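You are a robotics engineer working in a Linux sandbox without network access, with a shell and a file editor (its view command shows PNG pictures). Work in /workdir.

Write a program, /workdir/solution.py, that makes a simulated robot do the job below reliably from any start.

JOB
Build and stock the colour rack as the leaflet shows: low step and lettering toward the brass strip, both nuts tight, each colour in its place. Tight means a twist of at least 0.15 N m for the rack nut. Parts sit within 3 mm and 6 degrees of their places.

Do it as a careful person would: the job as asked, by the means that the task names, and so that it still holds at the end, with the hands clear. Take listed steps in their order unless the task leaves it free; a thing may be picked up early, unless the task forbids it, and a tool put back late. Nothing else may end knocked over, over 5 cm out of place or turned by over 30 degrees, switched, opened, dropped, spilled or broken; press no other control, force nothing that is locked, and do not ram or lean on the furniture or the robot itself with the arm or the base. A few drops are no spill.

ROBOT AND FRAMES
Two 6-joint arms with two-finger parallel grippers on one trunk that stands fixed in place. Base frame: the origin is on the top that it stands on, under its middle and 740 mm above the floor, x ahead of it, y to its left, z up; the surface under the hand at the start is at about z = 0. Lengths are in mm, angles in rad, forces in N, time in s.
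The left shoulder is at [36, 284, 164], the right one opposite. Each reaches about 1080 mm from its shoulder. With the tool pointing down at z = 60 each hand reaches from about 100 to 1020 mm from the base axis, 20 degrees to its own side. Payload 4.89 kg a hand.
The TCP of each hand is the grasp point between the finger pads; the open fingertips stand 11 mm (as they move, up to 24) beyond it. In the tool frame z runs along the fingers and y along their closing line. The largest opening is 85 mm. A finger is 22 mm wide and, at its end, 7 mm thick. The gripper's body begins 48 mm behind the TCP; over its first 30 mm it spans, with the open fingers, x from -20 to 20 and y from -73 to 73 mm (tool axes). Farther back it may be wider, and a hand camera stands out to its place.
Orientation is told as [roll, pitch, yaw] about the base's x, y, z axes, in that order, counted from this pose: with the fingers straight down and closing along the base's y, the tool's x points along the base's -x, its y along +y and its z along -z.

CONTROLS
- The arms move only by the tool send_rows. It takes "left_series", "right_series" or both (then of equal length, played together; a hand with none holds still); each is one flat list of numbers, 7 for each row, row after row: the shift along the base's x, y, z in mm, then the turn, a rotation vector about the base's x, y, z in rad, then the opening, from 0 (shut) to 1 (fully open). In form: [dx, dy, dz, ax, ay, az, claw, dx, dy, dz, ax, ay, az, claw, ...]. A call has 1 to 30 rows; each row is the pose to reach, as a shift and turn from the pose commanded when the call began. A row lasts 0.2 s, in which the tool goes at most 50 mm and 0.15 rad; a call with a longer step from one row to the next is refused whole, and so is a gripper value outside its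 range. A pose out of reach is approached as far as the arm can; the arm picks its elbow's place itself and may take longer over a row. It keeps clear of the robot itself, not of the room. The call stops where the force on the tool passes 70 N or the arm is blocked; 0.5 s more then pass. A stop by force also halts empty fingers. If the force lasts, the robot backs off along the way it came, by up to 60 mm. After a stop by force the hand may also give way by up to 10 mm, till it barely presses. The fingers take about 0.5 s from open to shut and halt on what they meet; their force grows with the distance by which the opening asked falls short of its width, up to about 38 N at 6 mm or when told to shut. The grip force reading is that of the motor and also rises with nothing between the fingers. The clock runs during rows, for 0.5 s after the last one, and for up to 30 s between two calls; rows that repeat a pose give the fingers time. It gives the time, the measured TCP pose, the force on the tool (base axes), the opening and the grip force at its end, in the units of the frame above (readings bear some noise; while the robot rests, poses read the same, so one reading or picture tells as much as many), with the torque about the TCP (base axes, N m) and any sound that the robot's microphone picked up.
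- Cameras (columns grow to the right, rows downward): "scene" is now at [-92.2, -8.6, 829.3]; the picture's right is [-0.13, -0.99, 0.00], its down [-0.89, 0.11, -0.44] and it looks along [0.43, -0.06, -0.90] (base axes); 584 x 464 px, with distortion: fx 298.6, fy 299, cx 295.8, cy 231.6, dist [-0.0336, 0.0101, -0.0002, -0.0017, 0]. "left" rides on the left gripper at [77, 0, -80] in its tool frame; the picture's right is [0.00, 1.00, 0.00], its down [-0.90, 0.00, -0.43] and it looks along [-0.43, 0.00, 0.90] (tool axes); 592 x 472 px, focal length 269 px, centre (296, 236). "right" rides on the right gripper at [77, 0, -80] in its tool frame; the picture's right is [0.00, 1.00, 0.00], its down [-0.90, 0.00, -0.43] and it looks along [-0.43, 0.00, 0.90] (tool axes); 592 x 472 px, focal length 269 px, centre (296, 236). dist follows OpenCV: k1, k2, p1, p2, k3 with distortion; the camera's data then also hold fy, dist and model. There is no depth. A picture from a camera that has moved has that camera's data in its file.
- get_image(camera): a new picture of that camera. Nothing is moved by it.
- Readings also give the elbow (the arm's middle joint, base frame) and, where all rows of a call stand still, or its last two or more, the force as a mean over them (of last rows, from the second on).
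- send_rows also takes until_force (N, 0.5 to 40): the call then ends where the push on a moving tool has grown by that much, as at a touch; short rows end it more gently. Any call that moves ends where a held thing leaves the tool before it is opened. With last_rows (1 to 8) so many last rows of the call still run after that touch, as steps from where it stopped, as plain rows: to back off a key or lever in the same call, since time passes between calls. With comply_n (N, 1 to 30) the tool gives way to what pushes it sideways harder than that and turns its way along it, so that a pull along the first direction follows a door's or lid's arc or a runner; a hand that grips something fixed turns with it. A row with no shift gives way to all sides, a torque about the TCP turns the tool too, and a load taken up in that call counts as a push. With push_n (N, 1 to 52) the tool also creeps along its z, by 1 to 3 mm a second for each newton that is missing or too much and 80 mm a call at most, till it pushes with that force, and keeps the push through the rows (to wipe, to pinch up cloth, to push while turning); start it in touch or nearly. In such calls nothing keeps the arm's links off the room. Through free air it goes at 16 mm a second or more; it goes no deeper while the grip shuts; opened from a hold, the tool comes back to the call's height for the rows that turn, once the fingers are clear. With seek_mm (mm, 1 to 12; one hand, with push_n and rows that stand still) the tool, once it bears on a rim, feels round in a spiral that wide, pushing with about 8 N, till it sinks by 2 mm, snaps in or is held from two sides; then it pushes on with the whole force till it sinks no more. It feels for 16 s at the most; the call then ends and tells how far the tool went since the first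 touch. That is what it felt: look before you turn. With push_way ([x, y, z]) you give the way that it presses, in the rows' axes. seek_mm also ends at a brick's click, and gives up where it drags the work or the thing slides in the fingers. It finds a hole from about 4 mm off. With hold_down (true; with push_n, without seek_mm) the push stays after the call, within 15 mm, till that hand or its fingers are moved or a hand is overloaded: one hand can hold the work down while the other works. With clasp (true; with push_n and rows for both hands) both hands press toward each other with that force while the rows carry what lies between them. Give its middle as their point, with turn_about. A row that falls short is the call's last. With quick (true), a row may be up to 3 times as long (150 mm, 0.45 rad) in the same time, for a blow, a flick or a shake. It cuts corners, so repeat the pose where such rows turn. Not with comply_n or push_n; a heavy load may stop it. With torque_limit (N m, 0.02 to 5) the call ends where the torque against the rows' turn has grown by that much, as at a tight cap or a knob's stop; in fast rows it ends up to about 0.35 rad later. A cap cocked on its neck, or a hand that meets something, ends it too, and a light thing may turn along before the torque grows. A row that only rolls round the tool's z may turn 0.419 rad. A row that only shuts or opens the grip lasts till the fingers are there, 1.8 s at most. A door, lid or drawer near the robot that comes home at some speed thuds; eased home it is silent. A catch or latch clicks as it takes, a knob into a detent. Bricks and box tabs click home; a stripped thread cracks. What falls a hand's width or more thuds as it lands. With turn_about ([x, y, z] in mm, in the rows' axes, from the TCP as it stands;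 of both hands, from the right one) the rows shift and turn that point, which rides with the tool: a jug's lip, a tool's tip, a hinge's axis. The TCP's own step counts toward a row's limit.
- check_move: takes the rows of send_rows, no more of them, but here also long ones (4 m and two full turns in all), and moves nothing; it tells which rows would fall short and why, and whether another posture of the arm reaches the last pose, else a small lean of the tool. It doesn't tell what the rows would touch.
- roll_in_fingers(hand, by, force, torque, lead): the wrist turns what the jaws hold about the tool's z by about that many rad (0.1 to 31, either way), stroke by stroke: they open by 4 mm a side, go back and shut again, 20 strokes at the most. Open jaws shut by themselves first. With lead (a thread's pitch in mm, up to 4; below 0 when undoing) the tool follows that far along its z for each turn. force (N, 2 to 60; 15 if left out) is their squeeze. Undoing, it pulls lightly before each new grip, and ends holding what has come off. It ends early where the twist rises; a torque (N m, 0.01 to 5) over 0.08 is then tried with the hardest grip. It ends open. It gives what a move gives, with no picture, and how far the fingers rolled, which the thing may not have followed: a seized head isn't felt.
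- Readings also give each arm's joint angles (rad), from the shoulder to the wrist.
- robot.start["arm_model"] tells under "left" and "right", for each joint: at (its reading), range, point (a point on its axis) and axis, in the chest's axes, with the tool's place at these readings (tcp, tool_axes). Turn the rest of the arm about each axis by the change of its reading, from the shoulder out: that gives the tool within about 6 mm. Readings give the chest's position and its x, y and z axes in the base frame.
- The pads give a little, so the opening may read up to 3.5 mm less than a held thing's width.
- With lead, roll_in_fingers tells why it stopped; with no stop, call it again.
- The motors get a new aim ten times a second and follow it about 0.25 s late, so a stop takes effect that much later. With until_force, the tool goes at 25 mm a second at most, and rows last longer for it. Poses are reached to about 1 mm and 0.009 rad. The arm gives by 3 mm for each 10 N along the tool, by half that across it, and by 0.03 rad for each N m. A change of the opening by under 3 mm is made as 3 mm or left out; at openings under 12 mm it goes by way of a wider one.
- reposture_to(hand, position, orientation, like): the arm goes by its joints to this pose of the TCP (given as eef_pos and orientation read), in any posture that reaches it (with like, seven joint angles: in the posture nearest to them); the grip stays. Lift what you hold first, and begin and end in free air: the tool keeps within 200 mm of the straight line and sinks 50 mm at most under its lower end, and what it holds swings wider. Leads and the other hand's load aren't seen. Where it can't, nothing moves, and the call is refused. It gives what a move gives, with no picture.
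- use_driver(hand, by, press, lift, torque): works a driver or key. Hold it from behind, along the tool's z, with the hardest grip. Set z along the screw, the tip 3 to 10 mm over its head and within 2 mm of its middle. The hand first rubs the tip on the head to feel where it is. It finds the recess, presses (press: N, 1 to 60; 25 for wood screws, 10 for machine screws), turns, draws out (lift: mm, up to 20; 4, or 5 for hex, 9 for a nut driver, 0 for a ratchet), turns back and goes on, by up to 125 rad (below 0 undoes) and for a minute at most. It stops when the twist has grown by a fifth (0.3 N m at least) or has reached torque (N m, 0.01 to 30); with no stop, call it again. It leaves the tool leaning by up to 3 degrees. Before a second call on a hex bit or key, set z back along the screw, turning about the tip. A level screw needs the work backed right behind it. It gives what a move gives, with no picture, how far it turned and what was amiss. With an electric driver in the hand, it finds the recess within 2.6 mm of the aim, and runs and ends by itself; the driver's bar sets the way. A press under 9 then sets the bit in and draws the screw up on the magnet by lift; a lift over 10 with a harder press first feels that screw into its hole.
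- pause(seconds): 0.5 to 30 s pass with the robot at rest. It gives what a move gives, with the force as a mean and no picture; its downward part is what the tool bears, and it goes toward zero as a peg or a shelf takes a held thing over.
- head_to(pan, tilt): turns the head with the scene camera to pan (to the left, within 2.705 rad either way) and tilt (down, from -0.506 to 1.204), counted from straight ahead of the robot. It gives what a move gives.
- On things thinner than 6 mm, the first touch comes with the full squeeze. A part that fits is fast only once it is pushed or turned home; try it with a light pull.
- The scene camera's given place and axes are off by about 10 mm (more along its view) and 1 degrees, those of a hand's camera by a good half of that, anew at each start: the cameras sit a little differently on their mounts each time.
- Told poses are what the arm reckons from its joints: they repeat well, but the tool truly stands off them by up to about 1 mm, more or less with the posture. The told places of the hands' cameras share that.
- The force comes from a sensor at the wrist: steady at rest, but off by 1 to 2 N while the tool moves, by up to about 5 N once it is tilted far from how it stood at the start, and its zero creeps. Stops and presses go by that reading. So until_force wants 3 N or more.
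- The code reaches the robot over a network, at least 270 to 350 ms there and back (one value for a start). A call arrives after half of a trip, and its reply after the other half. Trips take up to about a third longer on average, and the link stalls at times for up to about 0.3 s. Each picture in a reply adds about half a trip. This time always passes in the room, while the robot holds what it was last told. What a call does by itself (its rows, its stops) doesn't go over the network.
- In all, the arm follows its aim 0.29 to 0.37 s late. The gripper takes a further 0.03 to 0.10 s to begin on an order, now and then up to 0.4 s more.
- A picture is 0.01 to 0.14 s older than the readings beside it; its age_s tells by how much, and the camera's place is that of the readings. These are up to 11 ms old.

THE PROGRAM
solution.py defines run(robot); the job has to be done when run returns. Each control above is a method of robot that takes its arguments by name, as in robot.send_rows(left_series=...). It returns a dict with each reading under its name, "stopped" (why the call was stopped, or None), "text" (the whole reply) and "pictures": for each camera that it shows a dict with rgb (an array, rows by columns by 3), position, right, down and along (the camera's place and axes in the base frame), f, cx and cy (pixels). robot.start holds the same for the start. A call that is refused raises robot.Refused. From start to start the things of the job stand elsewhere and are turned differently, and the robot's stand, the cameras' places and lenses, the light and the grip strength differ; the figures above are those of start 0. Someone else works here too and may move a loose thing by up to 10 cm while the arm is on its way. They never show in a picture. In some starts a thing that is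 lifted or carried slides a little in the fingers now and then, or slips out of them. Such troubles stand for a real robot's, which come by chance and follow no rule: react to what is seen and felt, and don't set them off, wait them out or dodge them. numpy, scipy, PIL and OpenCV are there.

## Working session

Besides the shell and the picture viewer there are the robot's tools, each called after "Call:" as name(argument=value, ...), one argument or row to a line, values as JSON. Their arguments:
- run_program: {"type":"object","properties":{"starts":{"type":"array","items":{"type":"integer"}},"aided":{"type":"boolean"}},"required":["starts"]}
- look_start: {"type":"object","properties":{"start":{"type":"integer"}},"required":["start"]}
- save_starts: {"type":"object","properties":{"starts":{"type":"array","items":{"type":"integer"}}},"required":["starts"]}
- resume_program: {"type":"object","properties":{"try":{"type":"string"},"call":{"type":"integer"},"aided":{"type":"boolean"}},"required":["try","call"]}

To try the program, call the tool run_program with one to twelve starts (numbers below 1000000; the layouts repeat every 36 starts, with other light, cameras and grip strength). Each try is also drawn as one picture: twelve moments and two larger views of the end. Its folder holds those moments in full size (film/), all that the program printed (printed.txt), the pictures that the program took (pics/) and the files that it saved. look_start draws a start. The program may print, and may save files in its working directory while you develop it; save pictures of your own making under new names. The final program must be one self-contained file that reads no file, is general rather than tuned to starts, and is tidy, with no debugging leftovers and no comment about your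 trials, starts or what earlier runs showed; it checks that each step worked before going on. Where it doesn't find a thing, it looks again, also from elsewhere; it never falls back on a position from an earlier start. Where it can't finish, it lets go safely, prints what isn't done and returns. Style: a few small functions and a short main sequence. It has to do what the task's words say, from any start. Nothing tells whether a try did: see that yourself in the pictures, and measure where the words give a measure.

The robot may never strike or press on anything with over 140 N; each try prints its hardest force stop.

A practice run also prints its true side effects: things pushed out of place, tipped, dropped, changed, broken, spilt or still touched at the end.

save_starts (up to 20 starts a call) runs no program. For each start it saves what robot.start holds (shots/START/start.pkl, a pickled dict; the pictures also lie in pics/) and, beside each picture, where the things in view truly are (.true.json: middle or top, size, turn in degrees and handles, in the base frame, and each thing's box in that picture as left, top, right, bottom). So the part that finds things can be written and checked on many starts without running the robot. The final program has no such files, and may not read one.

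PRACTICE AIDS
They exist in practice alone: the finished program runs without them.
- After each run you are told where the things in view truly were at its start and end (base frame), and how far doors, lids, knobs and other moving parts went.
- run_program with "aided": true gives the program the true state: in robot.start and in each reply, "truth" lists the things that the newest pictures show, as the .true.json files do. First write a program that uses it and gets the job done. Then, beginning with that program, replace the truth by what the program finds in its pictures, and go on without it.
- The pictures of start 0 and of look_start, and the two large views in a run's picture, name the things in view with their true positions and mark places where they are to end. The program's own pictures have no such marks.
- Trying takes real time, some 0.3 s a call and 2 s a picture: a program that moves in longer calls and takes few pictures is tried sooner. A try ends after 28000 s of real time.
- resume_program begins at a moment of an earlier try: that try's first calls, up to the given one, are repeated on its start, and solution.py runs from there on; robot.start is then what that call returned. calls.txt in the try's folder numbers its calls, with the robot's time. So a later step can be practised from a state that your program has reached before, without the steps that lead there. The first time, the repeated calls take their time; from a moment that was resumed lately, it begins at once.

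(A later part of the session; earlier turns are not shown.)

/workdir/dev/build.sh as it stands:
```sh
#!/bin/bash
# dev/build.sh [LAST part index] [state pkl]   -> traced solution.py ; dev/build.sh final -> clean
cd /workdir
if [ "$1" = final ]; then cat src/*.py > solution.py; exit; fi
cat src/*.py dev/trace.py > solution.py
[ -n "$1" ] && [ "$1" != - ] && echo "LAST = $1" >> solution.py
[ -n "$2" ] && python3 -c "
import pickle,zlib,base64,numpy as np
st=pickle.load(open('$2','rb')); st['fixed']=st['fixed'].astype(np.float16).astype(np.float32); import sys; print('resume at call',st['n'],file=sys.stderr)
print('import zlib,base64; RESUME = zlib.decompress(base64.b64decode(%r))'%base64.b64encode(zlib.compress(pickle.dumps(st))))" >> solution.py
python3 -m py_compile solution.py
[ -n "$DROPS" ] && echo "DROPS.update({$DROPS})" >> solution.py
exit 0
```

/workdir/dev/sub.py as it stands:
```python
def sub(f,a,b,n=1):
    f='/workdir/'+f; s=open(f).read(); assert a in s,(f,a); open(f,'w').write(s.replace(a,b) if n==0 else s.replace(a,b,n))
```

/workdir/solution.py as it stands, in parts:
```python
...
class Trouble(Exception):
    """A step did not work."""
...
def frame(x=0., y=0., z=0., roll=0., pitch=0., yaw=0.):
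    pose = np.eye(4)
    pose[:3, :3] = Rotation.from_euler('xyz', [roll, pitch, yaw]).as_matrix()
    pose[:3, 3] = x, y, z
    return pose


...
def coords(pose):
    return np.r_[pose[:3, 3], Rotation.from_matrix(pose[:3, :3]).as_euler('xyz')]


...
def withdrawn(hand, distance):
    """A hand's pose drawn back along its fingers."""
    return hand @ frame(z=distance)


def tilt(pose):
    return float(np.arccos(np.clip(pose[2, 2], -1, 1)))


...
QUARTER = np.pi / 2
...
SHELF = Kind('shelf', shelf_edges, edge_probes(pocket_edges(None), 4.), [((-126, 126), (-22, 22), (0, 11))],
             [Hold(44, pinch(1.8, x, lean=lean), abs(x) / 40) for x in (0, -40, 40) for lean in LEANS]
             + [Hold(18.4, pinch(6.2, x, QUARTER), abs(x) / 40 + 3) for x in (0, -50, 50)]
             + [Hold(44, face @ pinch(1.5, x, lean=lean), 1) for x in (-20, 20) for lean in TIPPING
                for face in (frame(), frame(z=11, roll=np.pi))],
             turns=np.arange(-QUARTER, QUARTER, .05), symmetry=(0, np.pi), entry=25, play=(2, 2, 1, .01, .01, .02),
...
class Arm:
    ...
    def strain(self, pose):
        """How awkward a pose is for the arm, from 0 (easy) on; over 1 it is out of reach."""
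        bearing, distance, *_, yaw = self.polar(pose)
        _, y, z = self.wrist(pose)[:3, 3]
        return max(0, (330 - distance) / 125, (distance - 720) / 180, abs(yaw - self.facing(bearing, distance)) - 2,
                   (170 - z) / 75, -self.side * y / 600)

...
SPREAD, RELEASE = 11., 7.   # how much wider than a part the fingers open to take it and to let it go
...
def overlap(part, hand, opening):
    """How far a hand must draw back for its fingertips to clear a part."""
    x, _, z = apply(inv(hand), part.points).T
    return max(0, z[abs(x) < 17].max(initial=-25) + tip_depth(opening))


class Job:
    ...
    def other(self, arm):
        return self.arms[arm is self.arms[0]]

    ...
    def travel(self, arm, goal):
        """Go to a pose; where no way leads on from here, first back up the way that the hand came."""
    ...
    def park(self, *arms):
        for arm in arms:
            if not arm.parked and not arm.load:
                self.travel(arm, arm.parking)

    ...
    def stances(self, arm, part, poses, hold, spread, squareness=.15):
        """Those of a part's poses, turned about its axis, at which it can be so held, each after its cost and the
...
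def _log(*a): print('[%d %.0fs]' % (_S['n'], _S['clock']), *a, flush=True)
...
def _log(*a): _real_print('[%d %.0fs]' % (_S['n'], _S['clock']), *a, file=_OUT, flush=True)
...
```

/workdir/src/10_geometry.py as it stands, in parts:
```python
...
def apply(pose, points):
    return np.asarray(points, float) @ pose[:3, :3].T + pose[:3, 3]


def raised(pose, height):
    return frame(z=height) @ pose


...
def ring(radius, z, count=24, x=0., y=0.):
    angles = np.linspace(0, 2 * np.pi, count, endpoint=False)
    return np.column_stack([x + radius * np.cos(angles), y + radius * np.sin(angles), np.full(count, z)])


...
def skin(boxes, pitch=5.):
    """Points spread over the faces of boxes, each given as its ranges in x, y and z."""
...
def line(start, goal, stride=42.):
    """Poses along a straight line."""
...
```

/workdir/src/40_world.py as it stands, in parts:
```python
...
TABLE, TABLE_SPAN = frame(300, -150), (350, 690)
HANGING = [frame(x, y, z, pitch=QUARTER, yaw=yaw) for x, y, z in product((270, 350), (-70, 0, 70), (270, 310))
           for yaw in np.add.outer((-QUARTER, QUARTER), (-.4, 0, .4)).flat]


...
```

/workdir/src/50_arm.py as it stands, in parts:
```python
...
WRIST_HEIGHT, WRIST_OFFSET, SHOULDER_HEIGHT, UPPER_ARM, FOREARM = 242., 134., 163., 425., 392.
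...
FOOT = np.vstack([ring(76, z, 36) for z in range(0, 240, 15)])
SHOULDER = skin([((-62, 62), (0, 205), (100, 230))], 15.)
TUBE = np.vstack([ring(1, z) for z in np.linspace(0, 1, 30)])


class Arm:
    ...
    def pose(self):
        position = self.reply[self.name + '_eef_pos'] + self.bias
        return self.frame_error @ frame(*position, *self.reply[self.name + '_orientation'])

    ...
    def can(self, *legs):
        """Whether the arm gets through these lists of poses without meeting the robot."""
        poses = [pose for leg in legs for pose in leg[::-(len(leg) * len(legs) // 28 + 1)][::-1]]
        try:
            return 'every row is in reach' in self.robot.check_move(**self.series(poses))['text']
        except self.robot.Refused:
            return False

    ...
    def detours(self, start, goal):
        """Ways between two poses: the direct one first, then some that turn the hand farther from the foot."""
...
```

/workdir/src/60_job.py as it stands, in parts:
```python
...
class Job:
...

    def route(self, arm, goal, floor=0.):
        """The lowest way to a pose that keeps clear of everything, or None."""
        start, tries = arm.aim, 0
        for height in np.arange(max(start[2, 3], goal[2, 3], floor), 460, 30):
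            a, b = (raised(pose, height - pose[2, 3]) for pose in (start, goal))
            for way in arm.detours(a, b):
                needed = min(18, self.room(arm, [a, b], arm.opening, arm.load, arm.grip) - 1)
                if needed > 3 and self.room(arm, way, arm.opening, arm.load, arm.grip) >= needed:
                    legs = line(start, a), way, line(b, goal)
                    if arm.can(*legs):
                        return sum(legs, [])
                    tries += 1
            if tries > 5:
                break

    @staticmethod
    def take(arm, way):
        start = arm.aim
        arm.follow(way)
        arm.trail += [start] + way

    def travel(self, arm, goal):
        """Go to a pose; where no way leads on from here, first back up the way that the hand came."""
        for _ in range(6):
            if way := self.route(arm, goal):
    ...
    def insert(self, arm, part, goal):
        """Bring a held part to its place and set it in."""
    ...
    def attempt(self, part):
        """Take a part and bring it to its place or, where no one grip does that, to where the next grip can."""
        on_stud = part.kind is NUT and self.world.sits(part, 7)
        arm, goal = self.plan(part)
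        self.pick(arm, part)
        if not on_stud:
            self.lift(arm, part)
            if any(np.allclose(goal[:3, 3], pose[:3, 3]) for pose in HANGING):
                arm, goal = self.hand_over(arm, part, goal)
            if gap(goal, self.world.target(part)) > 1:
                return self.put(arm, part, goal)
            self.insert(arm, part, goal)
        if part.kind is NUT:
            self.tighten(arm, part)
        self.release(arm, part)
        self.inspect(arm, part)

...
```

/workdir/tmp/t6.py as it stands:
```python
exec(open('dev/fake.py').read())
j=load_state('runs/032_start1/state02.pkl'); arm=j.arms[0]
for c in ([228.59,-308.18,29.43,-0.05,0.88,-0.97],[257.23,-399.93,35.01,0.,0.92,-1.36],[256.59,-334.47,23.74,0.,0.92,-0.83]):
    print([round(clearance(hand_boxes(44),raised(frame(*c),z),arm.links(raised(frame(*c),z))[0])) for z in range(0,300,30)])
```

```bash
cd /workdir && python3 - <<'E'
import sys; sys.path.insert(0,'dev')
from sub import sub
J='src/60_job.py'
s=open(J).read(); a=s.index('    def route('); b=s.index('    @staticmethod\n    def take')
s=s[:a]+'''    def route(self, arm, goal, floor=0.):
        """The lowest way to a pose that keeps clear of everything, or None."""
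        def room(poses):
            return self.room(arm, poses, arm.opening, arm.load, arm.grip)

        start, tries = arm.aim, 0
        for height in np.arange(max(start[2, 3], goal[2, 3], floor), 460, 30):
            a, b = (raised(pose, height - pose[2, 3]) for pose in (start, goal))
            up, down, needed = line(start, a), line(b, goal), min(18, room([a, b]) - 1)
            if needed < 3 or arm.load and room(up + down) <= 0:
                continue
            for way in (way for way in arm.detours(a, b) if room(way) >= needed):
                if arm.can(up, way, down):
                    return up + way + down
                tries += 1
            if tries > 5:
                break

'''+s[b:]
open(J,'w').write(s)
E
dev/build.sh 2 tmp/s_flip.pkl
```

```text
resume at call 162
```

Call:
resume_program(
  try="032_start1",
  call=162,
  aided=true,
)

```text
start 1: the program ran to its end; ended at 1663 s after 613 calls; force stops 0; side effects: none; picture: runs/035_start1/film.png
truly, at the start (base frame, mm): marble plinth middle [402.0, -186.0, 9.0], turned -90.0 degrees; stepped side middle [337.0, 75.0, 62.0], turned -93.0 degrees; stepped side middle [334.0, 23.0, 62.0], turned -93.0 degrees; rack shelf middle [368.0, -366.0, 6.0], turned 0.0 degrees; rack shelf middle [311.0, -442.0, 6.0], turned 0.0 degrees; rack shelf middle [379.0, -603.0, 6.0], turned -48.0 degrees; back board middle [596.0, -447.0, 69.0], turned -106.0 degrees; gold glitter pot middle [71.0, -116.0, 13.0], turned -180.0 degrees; pink glitter pot middle [148.0, -205.0, 13.0], turned -10.0 degrees; silver glitter pot middle [131.0, -136.0, 13.0], turned 127.0 degrees; teal glitter pot middle [271.0, -268.0, 13.0], turned 100.0 degrees; black powder jar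 middle [287.0, 215.0, 21.0], turned -153.0 degrees; beige powder jar middle [484.0, 53.0, 21.0], turned -5.0 degrees; purple powder jar middle [250.0, -153.0, 21.0], turned 171.0 degrees; yellow powder jar middle [193.0, 34.0, 21.0], turned 6.0 degrees; red lacquer bottle middle [411.0, 142.0, 34.0], turned -108.0 degrees
truly, at the end (base frame, mm): marble plinth middle [402.0, -186.0, 9.0], turned -90.0 degrees; stepped side middle [406.0, -300.0, 64.0], turned -90.0 degrees; stepped side middle [403.0, -73.0, 64.0], turned -90.0 degrees; rack shelf middle [241.0, -315.0, 11.0], turned -47.0 degrees; rack shelf middle [311.0, -442.0, 6.0], turned 0.0 degrees; rack shelf middle [379.0, -603.0, 6.0], turned -48.0 degrees; back board middle [596.0, -447.0, 69.0], turned -106.0 degrees; gold glitter pot middle [71.0, -116.0, 13.0], turned -180.0 degrees; pink glitter pot middle [128.0, -188.0, 13.0], turned -50.0 degrees; silver glitter pot middle [131.0, -136.0, 13.0], turned 127.0 degrees; teal glitter pot middle [269.0, -240.0, 13.0], turned 123.0 degrees; black powder jar middle [287.0, 215.0, 21.0], turned -153.0 degrees; beige powder jar middle [484.0, 53.0, 21.0], turned -5.0 degrees; purple powder jar middle [250.0, -153.0, 21.0], turned 171.0 degrees; yellow powder jar middle [193.0, 34.0, 21.0], turned 6.0 degrees; red lacquer bottle middle [411.0, 142.0, 34.0], turned -108.0 degrees
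The shelf: it is out of reach.
The shelf: it is out of reach.
The shelf: the right hand has no free way.
The shelf: it is out of reach.
The shelf: it is out of reach.
The shelf: the right hand has no free way.
The shelf: the right hand has no free way.
The shelf: the right hand has no free way.
Stopped: the rack cannot be built without the shelf.
Not in the rack: shelf, shelf, shelf, nut, nut, back board, red bottle, orange bottle, green bottle, blue bottle, black jar, beige jar, purple jar, yellow jar, gold pot, pink pot, silver pot, teal pot
```

```bash
cd /workdir && grep -v "   no:\|fit fit_l\|review\|find " runs/035_start1/log.txt | awk '{n=substr($1,2)+0} n>=199' | cut -c1-170 | head -40; grep "   no:" runs/035_start1/log.txt | awk '{n=substr($1,2)+0} n>=199 && n<260' | cut -c1-150 | awk 'NR%3==1'
```

```text
[205 480s]  picked, opening 44.0 F [-1.1, -1.4, 1.3]
[224 492s] !! plan it is out of reach
[237 528s]    send_rows {'until_force': 4} z 25.4 F [-0.8, -1.2, 2.1] open 44.0 stopped in row 20 (left hand): the force on the tool changed by as much as was asked; the 
[237 528s]  lower: True calls 2 [-0.25 -0.45 -0.49] F [-0.8, -1.2, 2.1]
[287 611s]  LOOKED shelf [ 234.29 -311.27    5.5 ] tilt 180 truth (284, [235.0, -310.0, 6.0], -47.0, 180)
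[292 644s]  plan left hand [ 241.18 -318.71   25.9    -0.     -0.65   -0.82] w 44 goal [275.8  -56.28 259.86   0.     0.92   1.17]
[299 653s]  picked, opening 44.0 F [-0.8, -1.6, 1.9]
[314 664s] !! plan it is out of reach
[323 691s]    send_rows {'until_force': 4} z 27.2 F [-0.6, -1.2, 1.5] open 44.0 stopped in row 20 (left hand): the force on the tool changed by as much as was asked; the 
[323 691s]  lower: True calls 2 [0.35 0.34 1.44] F [-0.6, -1.2, 1.5]
[361 817s]  LOOKED shelf [ 235.82 -312.38    5.5 ] tilt 180 truth (358, [237.0, -311.0, 6.0], -47.0, 180)
[380 854s]  plan right hand [ 258.18 -336.6    23.74    0.      0.92   -0.83] w 44 goal [265.04  58.26 302.97  -0.    -0.65   1.17]
[387 863s]  picked, opening 44.0 F [1.8, -0.6, 2.5]
[389 867s] !! travel the right hand has no free way
[398 884s]    send_rows {'until_force': 4} z 23.3 F [1.3, -0.2, 2.2] open 44.0 stopped in row 20 (right hand): the force on the tool changed by as much as was asked; the 
[398 884s]  lower: True calls 2 [ 0.06  0.05 -0.16] F [1.3, -0.2, 2.2]
[453 991s]  LOOKED shelf [ 235.08 -311.6     5.5 ] tilt 180 truth (386, [237.0, -311.0, 6.0], -47.0, 180)
[474 1041s]  plan left hand [ 241.95 -319.07   25.9     0.     -0.65   -0.83] w 44 goal [275.8  -56.28 259.86   0.     0.92   1.17]
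[481 1050s]  picked, opening 44.0 F [-0.9, -1.7, 1.0]
[496 1061s] !! plan it is out of reach
[501 1081s]    send_rows {'until_force': 4} z 34.6 F [-0.9, -1.3, 1.5] open 44.0 stopped in row 16 (left hand): the force on the tool changed by as much as was asked; the
[501 1081s]    CATCH [-0.04 -0.66  9.24] F [-0.9, -1.3, 1.5] M [0.21, -0.02, 0.14]
[501 1081s]  lower: True calls 2 [-0.04 -0.66  9.24] F [-0.9, -1.3, 1.5]
[531 1168s]  LOOKED shelf [ 239.06 -315.78   10.95] tilt 177 truth (528, [240.0, -315.0, 11.0], -47.0, 177)
[556 1216s]  plan left hand [ 218.8  -292.84   30.22   -0.04   -0.69   -0.8 ] w 44 goal [275.8  -56.28 299.86   0.     0.92   1.17]
[563 1225s]  picked, opening 44.0 F [-0.7, -1.2, 1.4]
[581 1236s] !! plan it is out of reach
[586 1261s]    send_rows {'until_force': 4} z 31.0 F [-1.2, -1.6, 1.5] open 44.0 stopped in row 20 (left hand): the force on the tool changed by as much as was asked; the
[586 1261s]  lower: True calls 2 [ 0.32 -0.41  1.08] F [-1.2, -1.6, 1.5]
[616 1345s]  LOOKED shelf [ 239.58 -316.56   11.24] tilt 177 truth (613, [240.0, -316.0, 11.0], -47.0, 177)
[640 1385s]  plan right hand [ 232.79 -307.97   31.22    0.05   -0.61    2.29] w 44 goal [275.8  -83.72 259.86   0.     0.92  -1.17]
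[647 1394s]  picked, opening 44.0 F [1.3, -0.4, 2.3]
[649 1398s] !! travel the right hand has no free way
[654 1408s]    send_rows {'until_force': 4} z 30.9 F [1.8, -0.8, 3.1] open 44.0 stopped in row 20 (right hand): the force on the tool changed by as much as was asked; the
[654 1408s]  lower: True calls 2 [-0.23  0.01 -0.01] F [1.8, -0.8, 3.1]
[679 1469s]  LOOKED shelf [ 238.78 -315.76   11.1 ] tilt 177 truth (676, [240.0, -315.0, 11.0], -47.0, 177)
[690 1494s]  plan right hand [ 233.75 -309.82   29.04   -0.03    0.88   -0.85] w 44 goal [265.04  58.26 262.97  -0.    -0.65   1.17]
[697 1502s]  picked, opening 44.0 F [1.3, -1.0, 3.2]
[699 1506s] !! travel the right hand has no free way
[706 1520s]    send_rows {'until_force': 4} z 28.7 F [1.3, -1.1, 3.7] open 44.0 stopped in row 20 (right hand): the force on the tool changed by as much as was asked; the
[211 492s]    no: right hand would fall short: row 6, 7, 8, 9, 10, 11 (row 6: the arm would meet the other arm; short by 67.0 mm
[215 492s]    no: right hand would fall short: row 6, 7, 8, 9, 10, 11, 12, 13, 14, 15, 17, 18, 19, 20 (row 6: the arm would meet
[218 492s]    no: right hand would fall short: row 6, 7, 8, 9, 10, 11 (row 6: the arm would meet the other arm; short by 67.0 mm
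[222 492s]    no: right hand would fall short: row 6, 7, 8, 9, 10, 11, 12, 13, 14, 15, 16, 17 (row 6: the arm would meet the rob
[243 536s]    no: left hand would fall short: row 7, 8 (row 7: the arm would meet the other arm; short by 7.0 mm and 0.122 rad; 
[246 536s]    no: left hand would fall short: row 9, 10, 11, 12 (row 9: the arm would meet the other arm; short by 12.0 mm and 0
[249 536s]    no: left hand would fall short: row 8, 9 (row 8: the arm would meet the other arm; short by 14.0 mm and 0.192 rad;
[252 536s]    no: left hand would fall short: row 10, 11, 12, 13 (row 10: the arm would meet the other arm; short by 20.0 mm and
[258 545s]    no: left hand would fall short: row 5, 6, 7, 8, 9, 10 (row 5: the arm would meet the other arm; short by 6.0 mm an
```

```bash
cd /workdir && dev/build.sh 2 runs/032_start1/state02.pkl && cat >> solution.py <<'E'
def _inst(j, part):
    if part.installed: return True
    w = j.world; flipped = [h for h in SHELF.holds if h.pose[2, 2] < 0]; upright = [h for h in SHELF.holds if h.pose[2, 2] > 0 and h.width == 44 and tilt(h.pose) > .6]
    for giver in j.arms:
        taker = j.other(giver); j.park(taker)
        for x, z in ((350, 290), (300, 290)):
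            for gh in flipped:
                for turn in (0, np.pi):
                    pose = frame(x, 0, z, pitch=QUARTER, yaw=-giver.side * QUARTER) @ frame(yaw=turn); hand = pose @ gh.pose
                    if tilt(hand) > .97: continue
                    giver.load = None; part.pose = frame(500, 500, 0)
                    try: j.travel(giver, hand)
                    except Trouble: _log('giver no', giver.name, coords(hand)); continue
                    giver.load = part; part.pose = pose; res = []
                    for h in upright:
                        for c, start in j.stances(taker, part, [pose], h, SPREAD):
                            g = start @ h.pose; over = withdrawn(g, overlap(part, g, 10) + 80); way = j.route(taker, over)
                            res.append('%.0f/%.2f:%.1f:%s' % (g[2, 3], tilt(g), c, bool(way) and int(taker.can(way, [g]))))
                    _log('giver', giver.name, coords(hand), 'strain %.2f' % giver.strain(hand), *res)
        giver.load = None; part.pose = frame(500, 500, 0)
    raise Trouble('done')
Job.install = _inst
E
```

```text
resume at call 145
```

Call:
resume_program(
  try="032_start1",
  call=145,
)

```text
start 1: the program ran to its end; ended at 512 s after 139 calls; force stops 0; side effects: none; picture: runs/036_start1/film.png
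truly, at the start (base frame, mm): marble plinth middle [402.0, -186.0, 9.0], turned -90.0 degrees; stepped side middle [337.0, 75.0, 62.0], turned -93.0 degrees; stepped side middle [334.0, 23.0, 62.0], turned -93.0 degrees; rack shelf middle [368.0, -366.0, 6.0], turned 0.0 degrees; rack shelf middle [311.0, -442.0, 6.0], turned 0.0 degrees; rack shelf middle [379.0, -603.0, 6.0], turned -48.0 degrees; back board middle [596.0, -447.0, 69.0], turned -106.0 degrees; gold glitter pot middle [71.0, -116.0, 13.0], turned -180.0 degrees; pink glitter pot middle [148.0, -205.0, 13.0], turned -10.0 degrees; silver glitter pot middle [131.0, -136.0, 13.0], turned 127.0 degrees; teal glitter pot middle [271.0, -268.0, 13.0], turned 100.0 degrees; black powder jar middle [287.0, 215.0, 21.0], turned -153.0 degrees; beige powder jar middle [484.0, 53.0, 21.0], turned -5.0 degrees; purple powder jar middle [250.0, -153.0, 21.0], turned 171.0 degrees; yellow powder jar middle [193.0, 34.0, 21.0], turned 6.0 degrees; red lacquer bottle middle [411.0, 142.0, 34.0], turned -108.0 degrees
truly, at the end (base frame, mm): marble plinth middle [402.0, -186.0, 9.0], turned -90.0 degrees; stepped side middle [405.0, -300.0, 64.0], turned -89.0 degrees; stepped side middle [403.0, -72.0, 64.0], turned -89.0 degrees; rack shelf middle [368.0, -366.0, 6.0], turned 0.0 degrees; rack shelf middle [311.0, -442.0, 6.0], turned 0.0 degrees; rack shelf middle [379.0, -603.0, 6.0], turned -48.0 degrees; back board middle [596.0, -447.0, 69.0], turned -106.0 degrees; gold glitter pot middle [71.0, -116.0, 13.0], turned -180.0 degrees; pink glitter pot middle [148.0, -205.0, 13.0], turned -10.0 degrees; silver glitter pot middle [131.0, -136.0, 13.0], turned 127.0 degrees; teal glitter pot middle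 [271.0, -268.0, 13.0], turned 100.0 degrees; black powder jar middle [287.0, 215.0, 21.0], turned -153.0 degrees; beige powder jar middle [484.0, 53.0, 21.0], turned -5.0 degrees; purple powder jar middle [250.0, -153.0, 21.0], turned 171.0 degrees; yellow powder jar middle [193.0, 34.0, 21.0], turned 6.0 degrees; red lacquer bottle middle [411.0, 142.0, 34.0], turned -108.0 degrees
Stopped: done.
Not in the rack: shelf, shelf, shelf, nut, nut, back board, red bottle, orange bottle, green bottle, blue bottle, black jar, beige jar, purple jar, yellow jar, gold pot, pink pot, silver pot, teal pot
```

```bash
cd /workdir && grep "giver" runs/036_start1/log.txt | sed 's/  */ /g' | cut -c1-190; grep "   no:" runs/036_start1/log.txt | cut -c1-150 | awk 'NR%12==1' | head
```

```text
[153 323s] giver right [350. -14.9 319.86 0. 0.92 -1.57] strain 0.00 260/0.92:3.1:1 283/0.65:2.3:1 280/0.92:3.1:1
[161 334s] giver right [350. -12.74 282.97 -0. -0.65 1.57] strain 0.00 340/0.92:3.1:1 320/0.92:3.1:1 323/0.65:2.3:1
[169 344s] giver right [350. -14.9 279.86 0. 0.92 -1.57] strain 0.00 340/0.92:3.1:1 320/0.92:3.1:1 323/0.65:2.3:1
[178 355s] giver right [350. -12.74 322.97 -0. -0.65 1.57] strain 0.00 260/0.92:3.1:1 283/0.65:2.3:1 280/0.92:3.1:1
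[186 366s] giver right [300. -14.9 319.86 0. 0.92 -1.57] strain 0.08 260/0.92:3.2:1 283/0.65:2.3:1 280/0.92:3.2:1
[194 376s] giver right [300. -12.74 282.97 -0. -0.65 1.57] strain 0.00 340/0.92:3.2:1 320/0.92:3.2:1 323/0.65:2.3:1
[202 387s] giver right [300. -14.9 279.86 0. 0.92 -1.57] strain 0.08 340/0.92:3.2:1 320/0.92:3.2:1 323/0.65:2.3:1
[211 398s] giver right [300. -12.74 322.97 -0. -0.65 1.57] strain 0.00 260/0.92:3.2:1 283/0.65:2.3:1 280/0.92:3.2:1
[223 422s] giver left [350. 14.9 319.86 0. 0.92 1.57] strain 0.00 260/0.92:3.1:1 283/0.65:2.3:1 280/0.92:3.1:1
[231 433s] giver left [350. 12.74 282.97 -0. -0.65 -1.57] strain 0.00 340/0.92:3.1:1 320/0.92:3.1:1 323/0.65:2.3:1
[239 443s] giver left [350. 14.9 279.86 0. 0.92 1.57] strain 0.00 340/0.92:3.1:1 320/0.92:3.1:1 323/0.65:2.3:1
[248 455s] giver left [350. 12.74 322.97 -0. -0.65 -1.57] strain 0.00 260/0.92:3.1:1 283/0.65:2.3:1 280/0.92:3.1:1
[256 465s] giver left [300. 14.9 319.86 0. 0.92 1.57] strain 0.08 260/0.92:3.2:1 283/0.65:2.3:1 280/0.92:3.2:1
[264 475s] giver left [300. 12.74 282.97 -0. -0.65 -1.57] strain 0.00 340/0.92:3.2:1 320/0.92:3.2:1 323/0.65:2.3:1
[272 486s] giver left [300. 14.9 279.86 0. 0.92 1.57] strain 0.08 340/0.92:3.2:1 320/0.92:3.2:1 323/0.65:2.3:1
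[281 498s] giver left [300. 12.74 322.97 -0. -0.65 -1.57] strain 0.00 260/0.92:3.2:1 283/0.65:2.3:1 280/0.92:3.2:1
```

```bash
cd /workdir && python3 - <<'E'
import sys; sys.path.insert(0,'dev')
from sub import sub
P,W,A,J='src/20_parts.py','src/40_world.py','src/50_arm.py','src/60_job.py'
sub(W,'''HANGING = [frame(x, y, z, pitch=QUARTER, yaw=yaw) for x, y, z in product((270, 350), (-70, 0, 70), (270, 310))
           for yaw in np.add.outer((-QUARTER, QUARTER), (-.4, 0, .4)).flat]
''','''HANGING = [frame(320, 0, 290, pitch=QUARTER, yaw=yaw) for yaw in (-QUARTER, QUARTER)]   # a shelf between the arms
''')
sub(J,"if any(np.allclose(goal[:3, 3], pose[:3, 3]) for pose in HANGING):","if np.allclose(goal[:3, 3], HANGING[0][:3, 3]):")
sub(A,'''SHOULDER = skin([((-62, 62), (0, 205), (100, 230))], 15.)
TUBE = np.vstack([ring(1, z) for z in np.linspace(0, 1, 30)])
''','''TUBE = np.vstack([ring(1, z) for z in np.linspace(0, 1, 30)] + [ring(radius, 1) for radius in (.2, .45, .7)])
SHOULDER = apply(frame(z=SHOULDER_HEIGHT, roll=-QUARTER), TUBE * (63, 63, 205))
''')
sub(J,'''        start, tries = arm.aim, 0
        for height in np.arange(max(start[2, 3], goal[2, 3], floor), 460, 30):
            a, b = (raised(pose, height - pose[2, 3]) for pose in (start, goal))
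            up, down, needed = line(start, a), line(b, goal), min(18, room([a, b]) - 1)
            if needed < 3 or arm.load and room(up + down) <= 0:
''','''        start, top, tries = arm.aim, max(arm.aim[2, 3], goal[2, 3], floor), 0
        for height in np.r_[top:460:30, top - 30:start[2, 3]:-40]:
            a, b = raised(start, height - start[2, 3]), raised(goal, max(height, top) - goal[2, 3])
            up, down, needed = line(start, a), line(b, goal), min(18, room([a, b]) - 1)
            if needed < 3 or room(up + down) <= 0:
''')
sub(J,'"""The lowest way to a pose that keeps clear of everything, or None."""','"""The lowest level way to a pose that keeps clear of everything, else a climbing one, or None."""')
E
python3 tmp/t6.py; dev/build.sh 2 tmp/s_flip.pkl
```

```text
[8, 13, 16, 0, 0, 0, 0, 15, 33, 40]
[11, 18, 15, 0, 0, 0, 0, 18, 31, 40]
[40, 40, 40, 38, 26, 23, 31, 40, 40, 40]resume at call 162
```

Call:
resume_program(
  try="032_start1",
  call=162,
  aided=true,
)

```text
start 1: the program ran to its end; ended at 568 s after 93 calls; force stops 0; side effects: none; picture: runs/037_start1/film.png
truly, at the start (base frame, mm): marble plinth middle [402.0, -186.0, 9.0], turned -90.0 degrees; stepped side middle [337.0, 75.0, 62.0], turned -93.0 degrees; stepped side middle [334.0, 23.0, 62.0], turned -93.0 degrees; rack shelf middle [368.0, -366.0, 6.0], turned 0.0 degrees; rack shelf middle [311.0, -442.0, 6.0], turned 0.0 degrees; rack shelf middle [379.0, -603.0, 6.0], turned -48.0 degrees; back board middle [596.0, -447.0, 69.0], turned -106.0 degrees; gold glitter pot middle [71.0, -116.0, 13.0], turned -180.0 degrees; pink glitter pot middle [148.0, -205.0, 13.0], turned -10.0 degrees; silver glitter pot middle [131.0, -136.0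, 13.0], turned 127.0 degrees; teal glitter pot middle [271.0, -268.0, 13.0], turned 100.0 degrees; black powder jar middle [287.0, 215.0, 21.0], turned -153.0 degrees; beige powder jar middle [484.0, 53.0, 21.0], turned -5.0 degrees; purple powder jar middle [250.0, -153.0, 21.0], turned 171.0 degrees; yellow powder jar middle [193.0, 34.0, 21.0], turned 6.0 degrees; red lacquer bottle middle [411.0, 142.0, 34.0], turned -108.0 degrees
truly, at the end (base frame, mm): marble plinth middle [402.0, -186.0, 9.0], turned -90.0 degrees; stepped side middle [406.0, -300.0, 64.0], turned -90.0 degrees; stepped side middle [403.0, -73.0, 64.0], turned -90.0 degrees; rack shelf middle [347.0, -187.0, 44.0], turned 91.0 degrees; rack shelf middle [311.0, -442.0, 6.0], turned 0.0 degrees; rack shelf middle [379.0, -603.0, 6.0], turned -48.0 degrees; back board middle [596.0, -447.0, 69.0], turned -106.0 degrees; gold glitter pot middle [71.0, -116.0, 13.0], turned -180.0 degrees; pink glitter pot middle [128.0, -188.0, 13.0], turned -50.0 degrees; silver glitter pot middle [131.0, -136.0, 13.0], turned 127.0 degrees; teal glitter pot middle [269.0, -240.0, 13.0], turned 123.0 degrees; black powder jar middle [287.0, 215.0, 21.0], turned -153.0 degrees; beige powder jar middle [484.0, 53.0, 21.0], turned -5.0 degrees; purple powder jar middle [250.0, -153.0, 21.0], turned 171.0 degrees; yellow powder jar middle [193.0, 34.0, 21.0], turned 6.0 degrees; red lacquer bottle middle [411.0, 142.0, 34.0], turned -108.0 degrees
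Stopped: dev stop.
Not in the rack: shelf, shelf, nut, nut, back board, red bottle, orange bottle, green bottle, blue bottle, black jar, beige jar, purple jar, yellow jar, gold pot, pink pot, silver pot, teal pot
```

```bash
cd /workdir && grep -v "   no:\|fit fit_l\|review\|find " runs/037_start1/log.txt | awk '{n=substr($1,2)+0} n>=199' | cut -c1-170 | head -40; grep -c "   no:" runs/037_start1/log.txt
```

```text
[205 471s]  picked, opening 44.0 F [-1.3, -1.0, 1.7]
[219 497s]  plan right hand [319.72 -25.77 320.4    0.01   0.92  -1.57] w 44 goal [ 347.06 -217.74   64.04    0.     -0.65    1.58]
[220 497s]    fit fit_held shelf right agree 0.95 [-5.49 -0.28  0.69] [  0. -47.  -0.]
[220 497s]  HELD 0.95 [-5.49 -0.28  0.69  0.   -0.05 -0.  ]
[221 497s]    fit home_in shelf right agree 0.92 [-0.19 -0.04  0.11] [-3.  1.  0.]
[223 500s]    fit home_in shelf right agree 0.92 [ 0.1  -0.03 -0.64] [ 2. -2.  0.]
[226 504s]    fit home_in shelf right agree 0.86 [0.17 0.05 0.35] [ 2. -0.  1.]
[227 506s]  picked, opening 44.0 F [1.6, 1.3, 2.0]
[235 524s]    fit rack True right agree 0.81 [-0.36 -0.39 -0.08] [ 0.  0. -1.]
[238 530s]    fit fit_held shelf right agree 0.85 [-0.11 -0.05 -0.34] [ 0. -1.  0.]
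[246 546s]    send_rows {'until_force': 4} z 64.4 F [1.2, 0.6, 1.7] open 44.0 stopped in row 20 (right hand): the force on the tool changed by as much as was asked; the {
[246 546s]  lower: True calls 2 [0.36 0.08 0.28] F [1.2, 0.6, 1.7]
[252 557s]    fit rack True right agree 0.88 [ 0.49  0.5  -0.34] [0. 0. 3.]
[252 557s]    fit inspect shelf right agree 0.99 [0.06 0.9  0.54] [-1.  2.  1.]
[252 557s]    fit inspect side right agree 0.89 [ 0.02 -0.05  0.  ] [ 0.  0. -2.]
[252 557s]    fit inspect side right agree 0.86 [ 0.4   0.05 -0.  ] [ 0.  0. -1.]
[252 557s]    fit inspect shelf right agree 0.99 [-0.  -0.1 -0. ] [0. 0. 0.]
[252 557s]  seated [-0.5   1.02 -0.    0.    0.    0.23]
3
```

```bash
cd /workdir && dev/build.sh -
```

```text
(no output)
```

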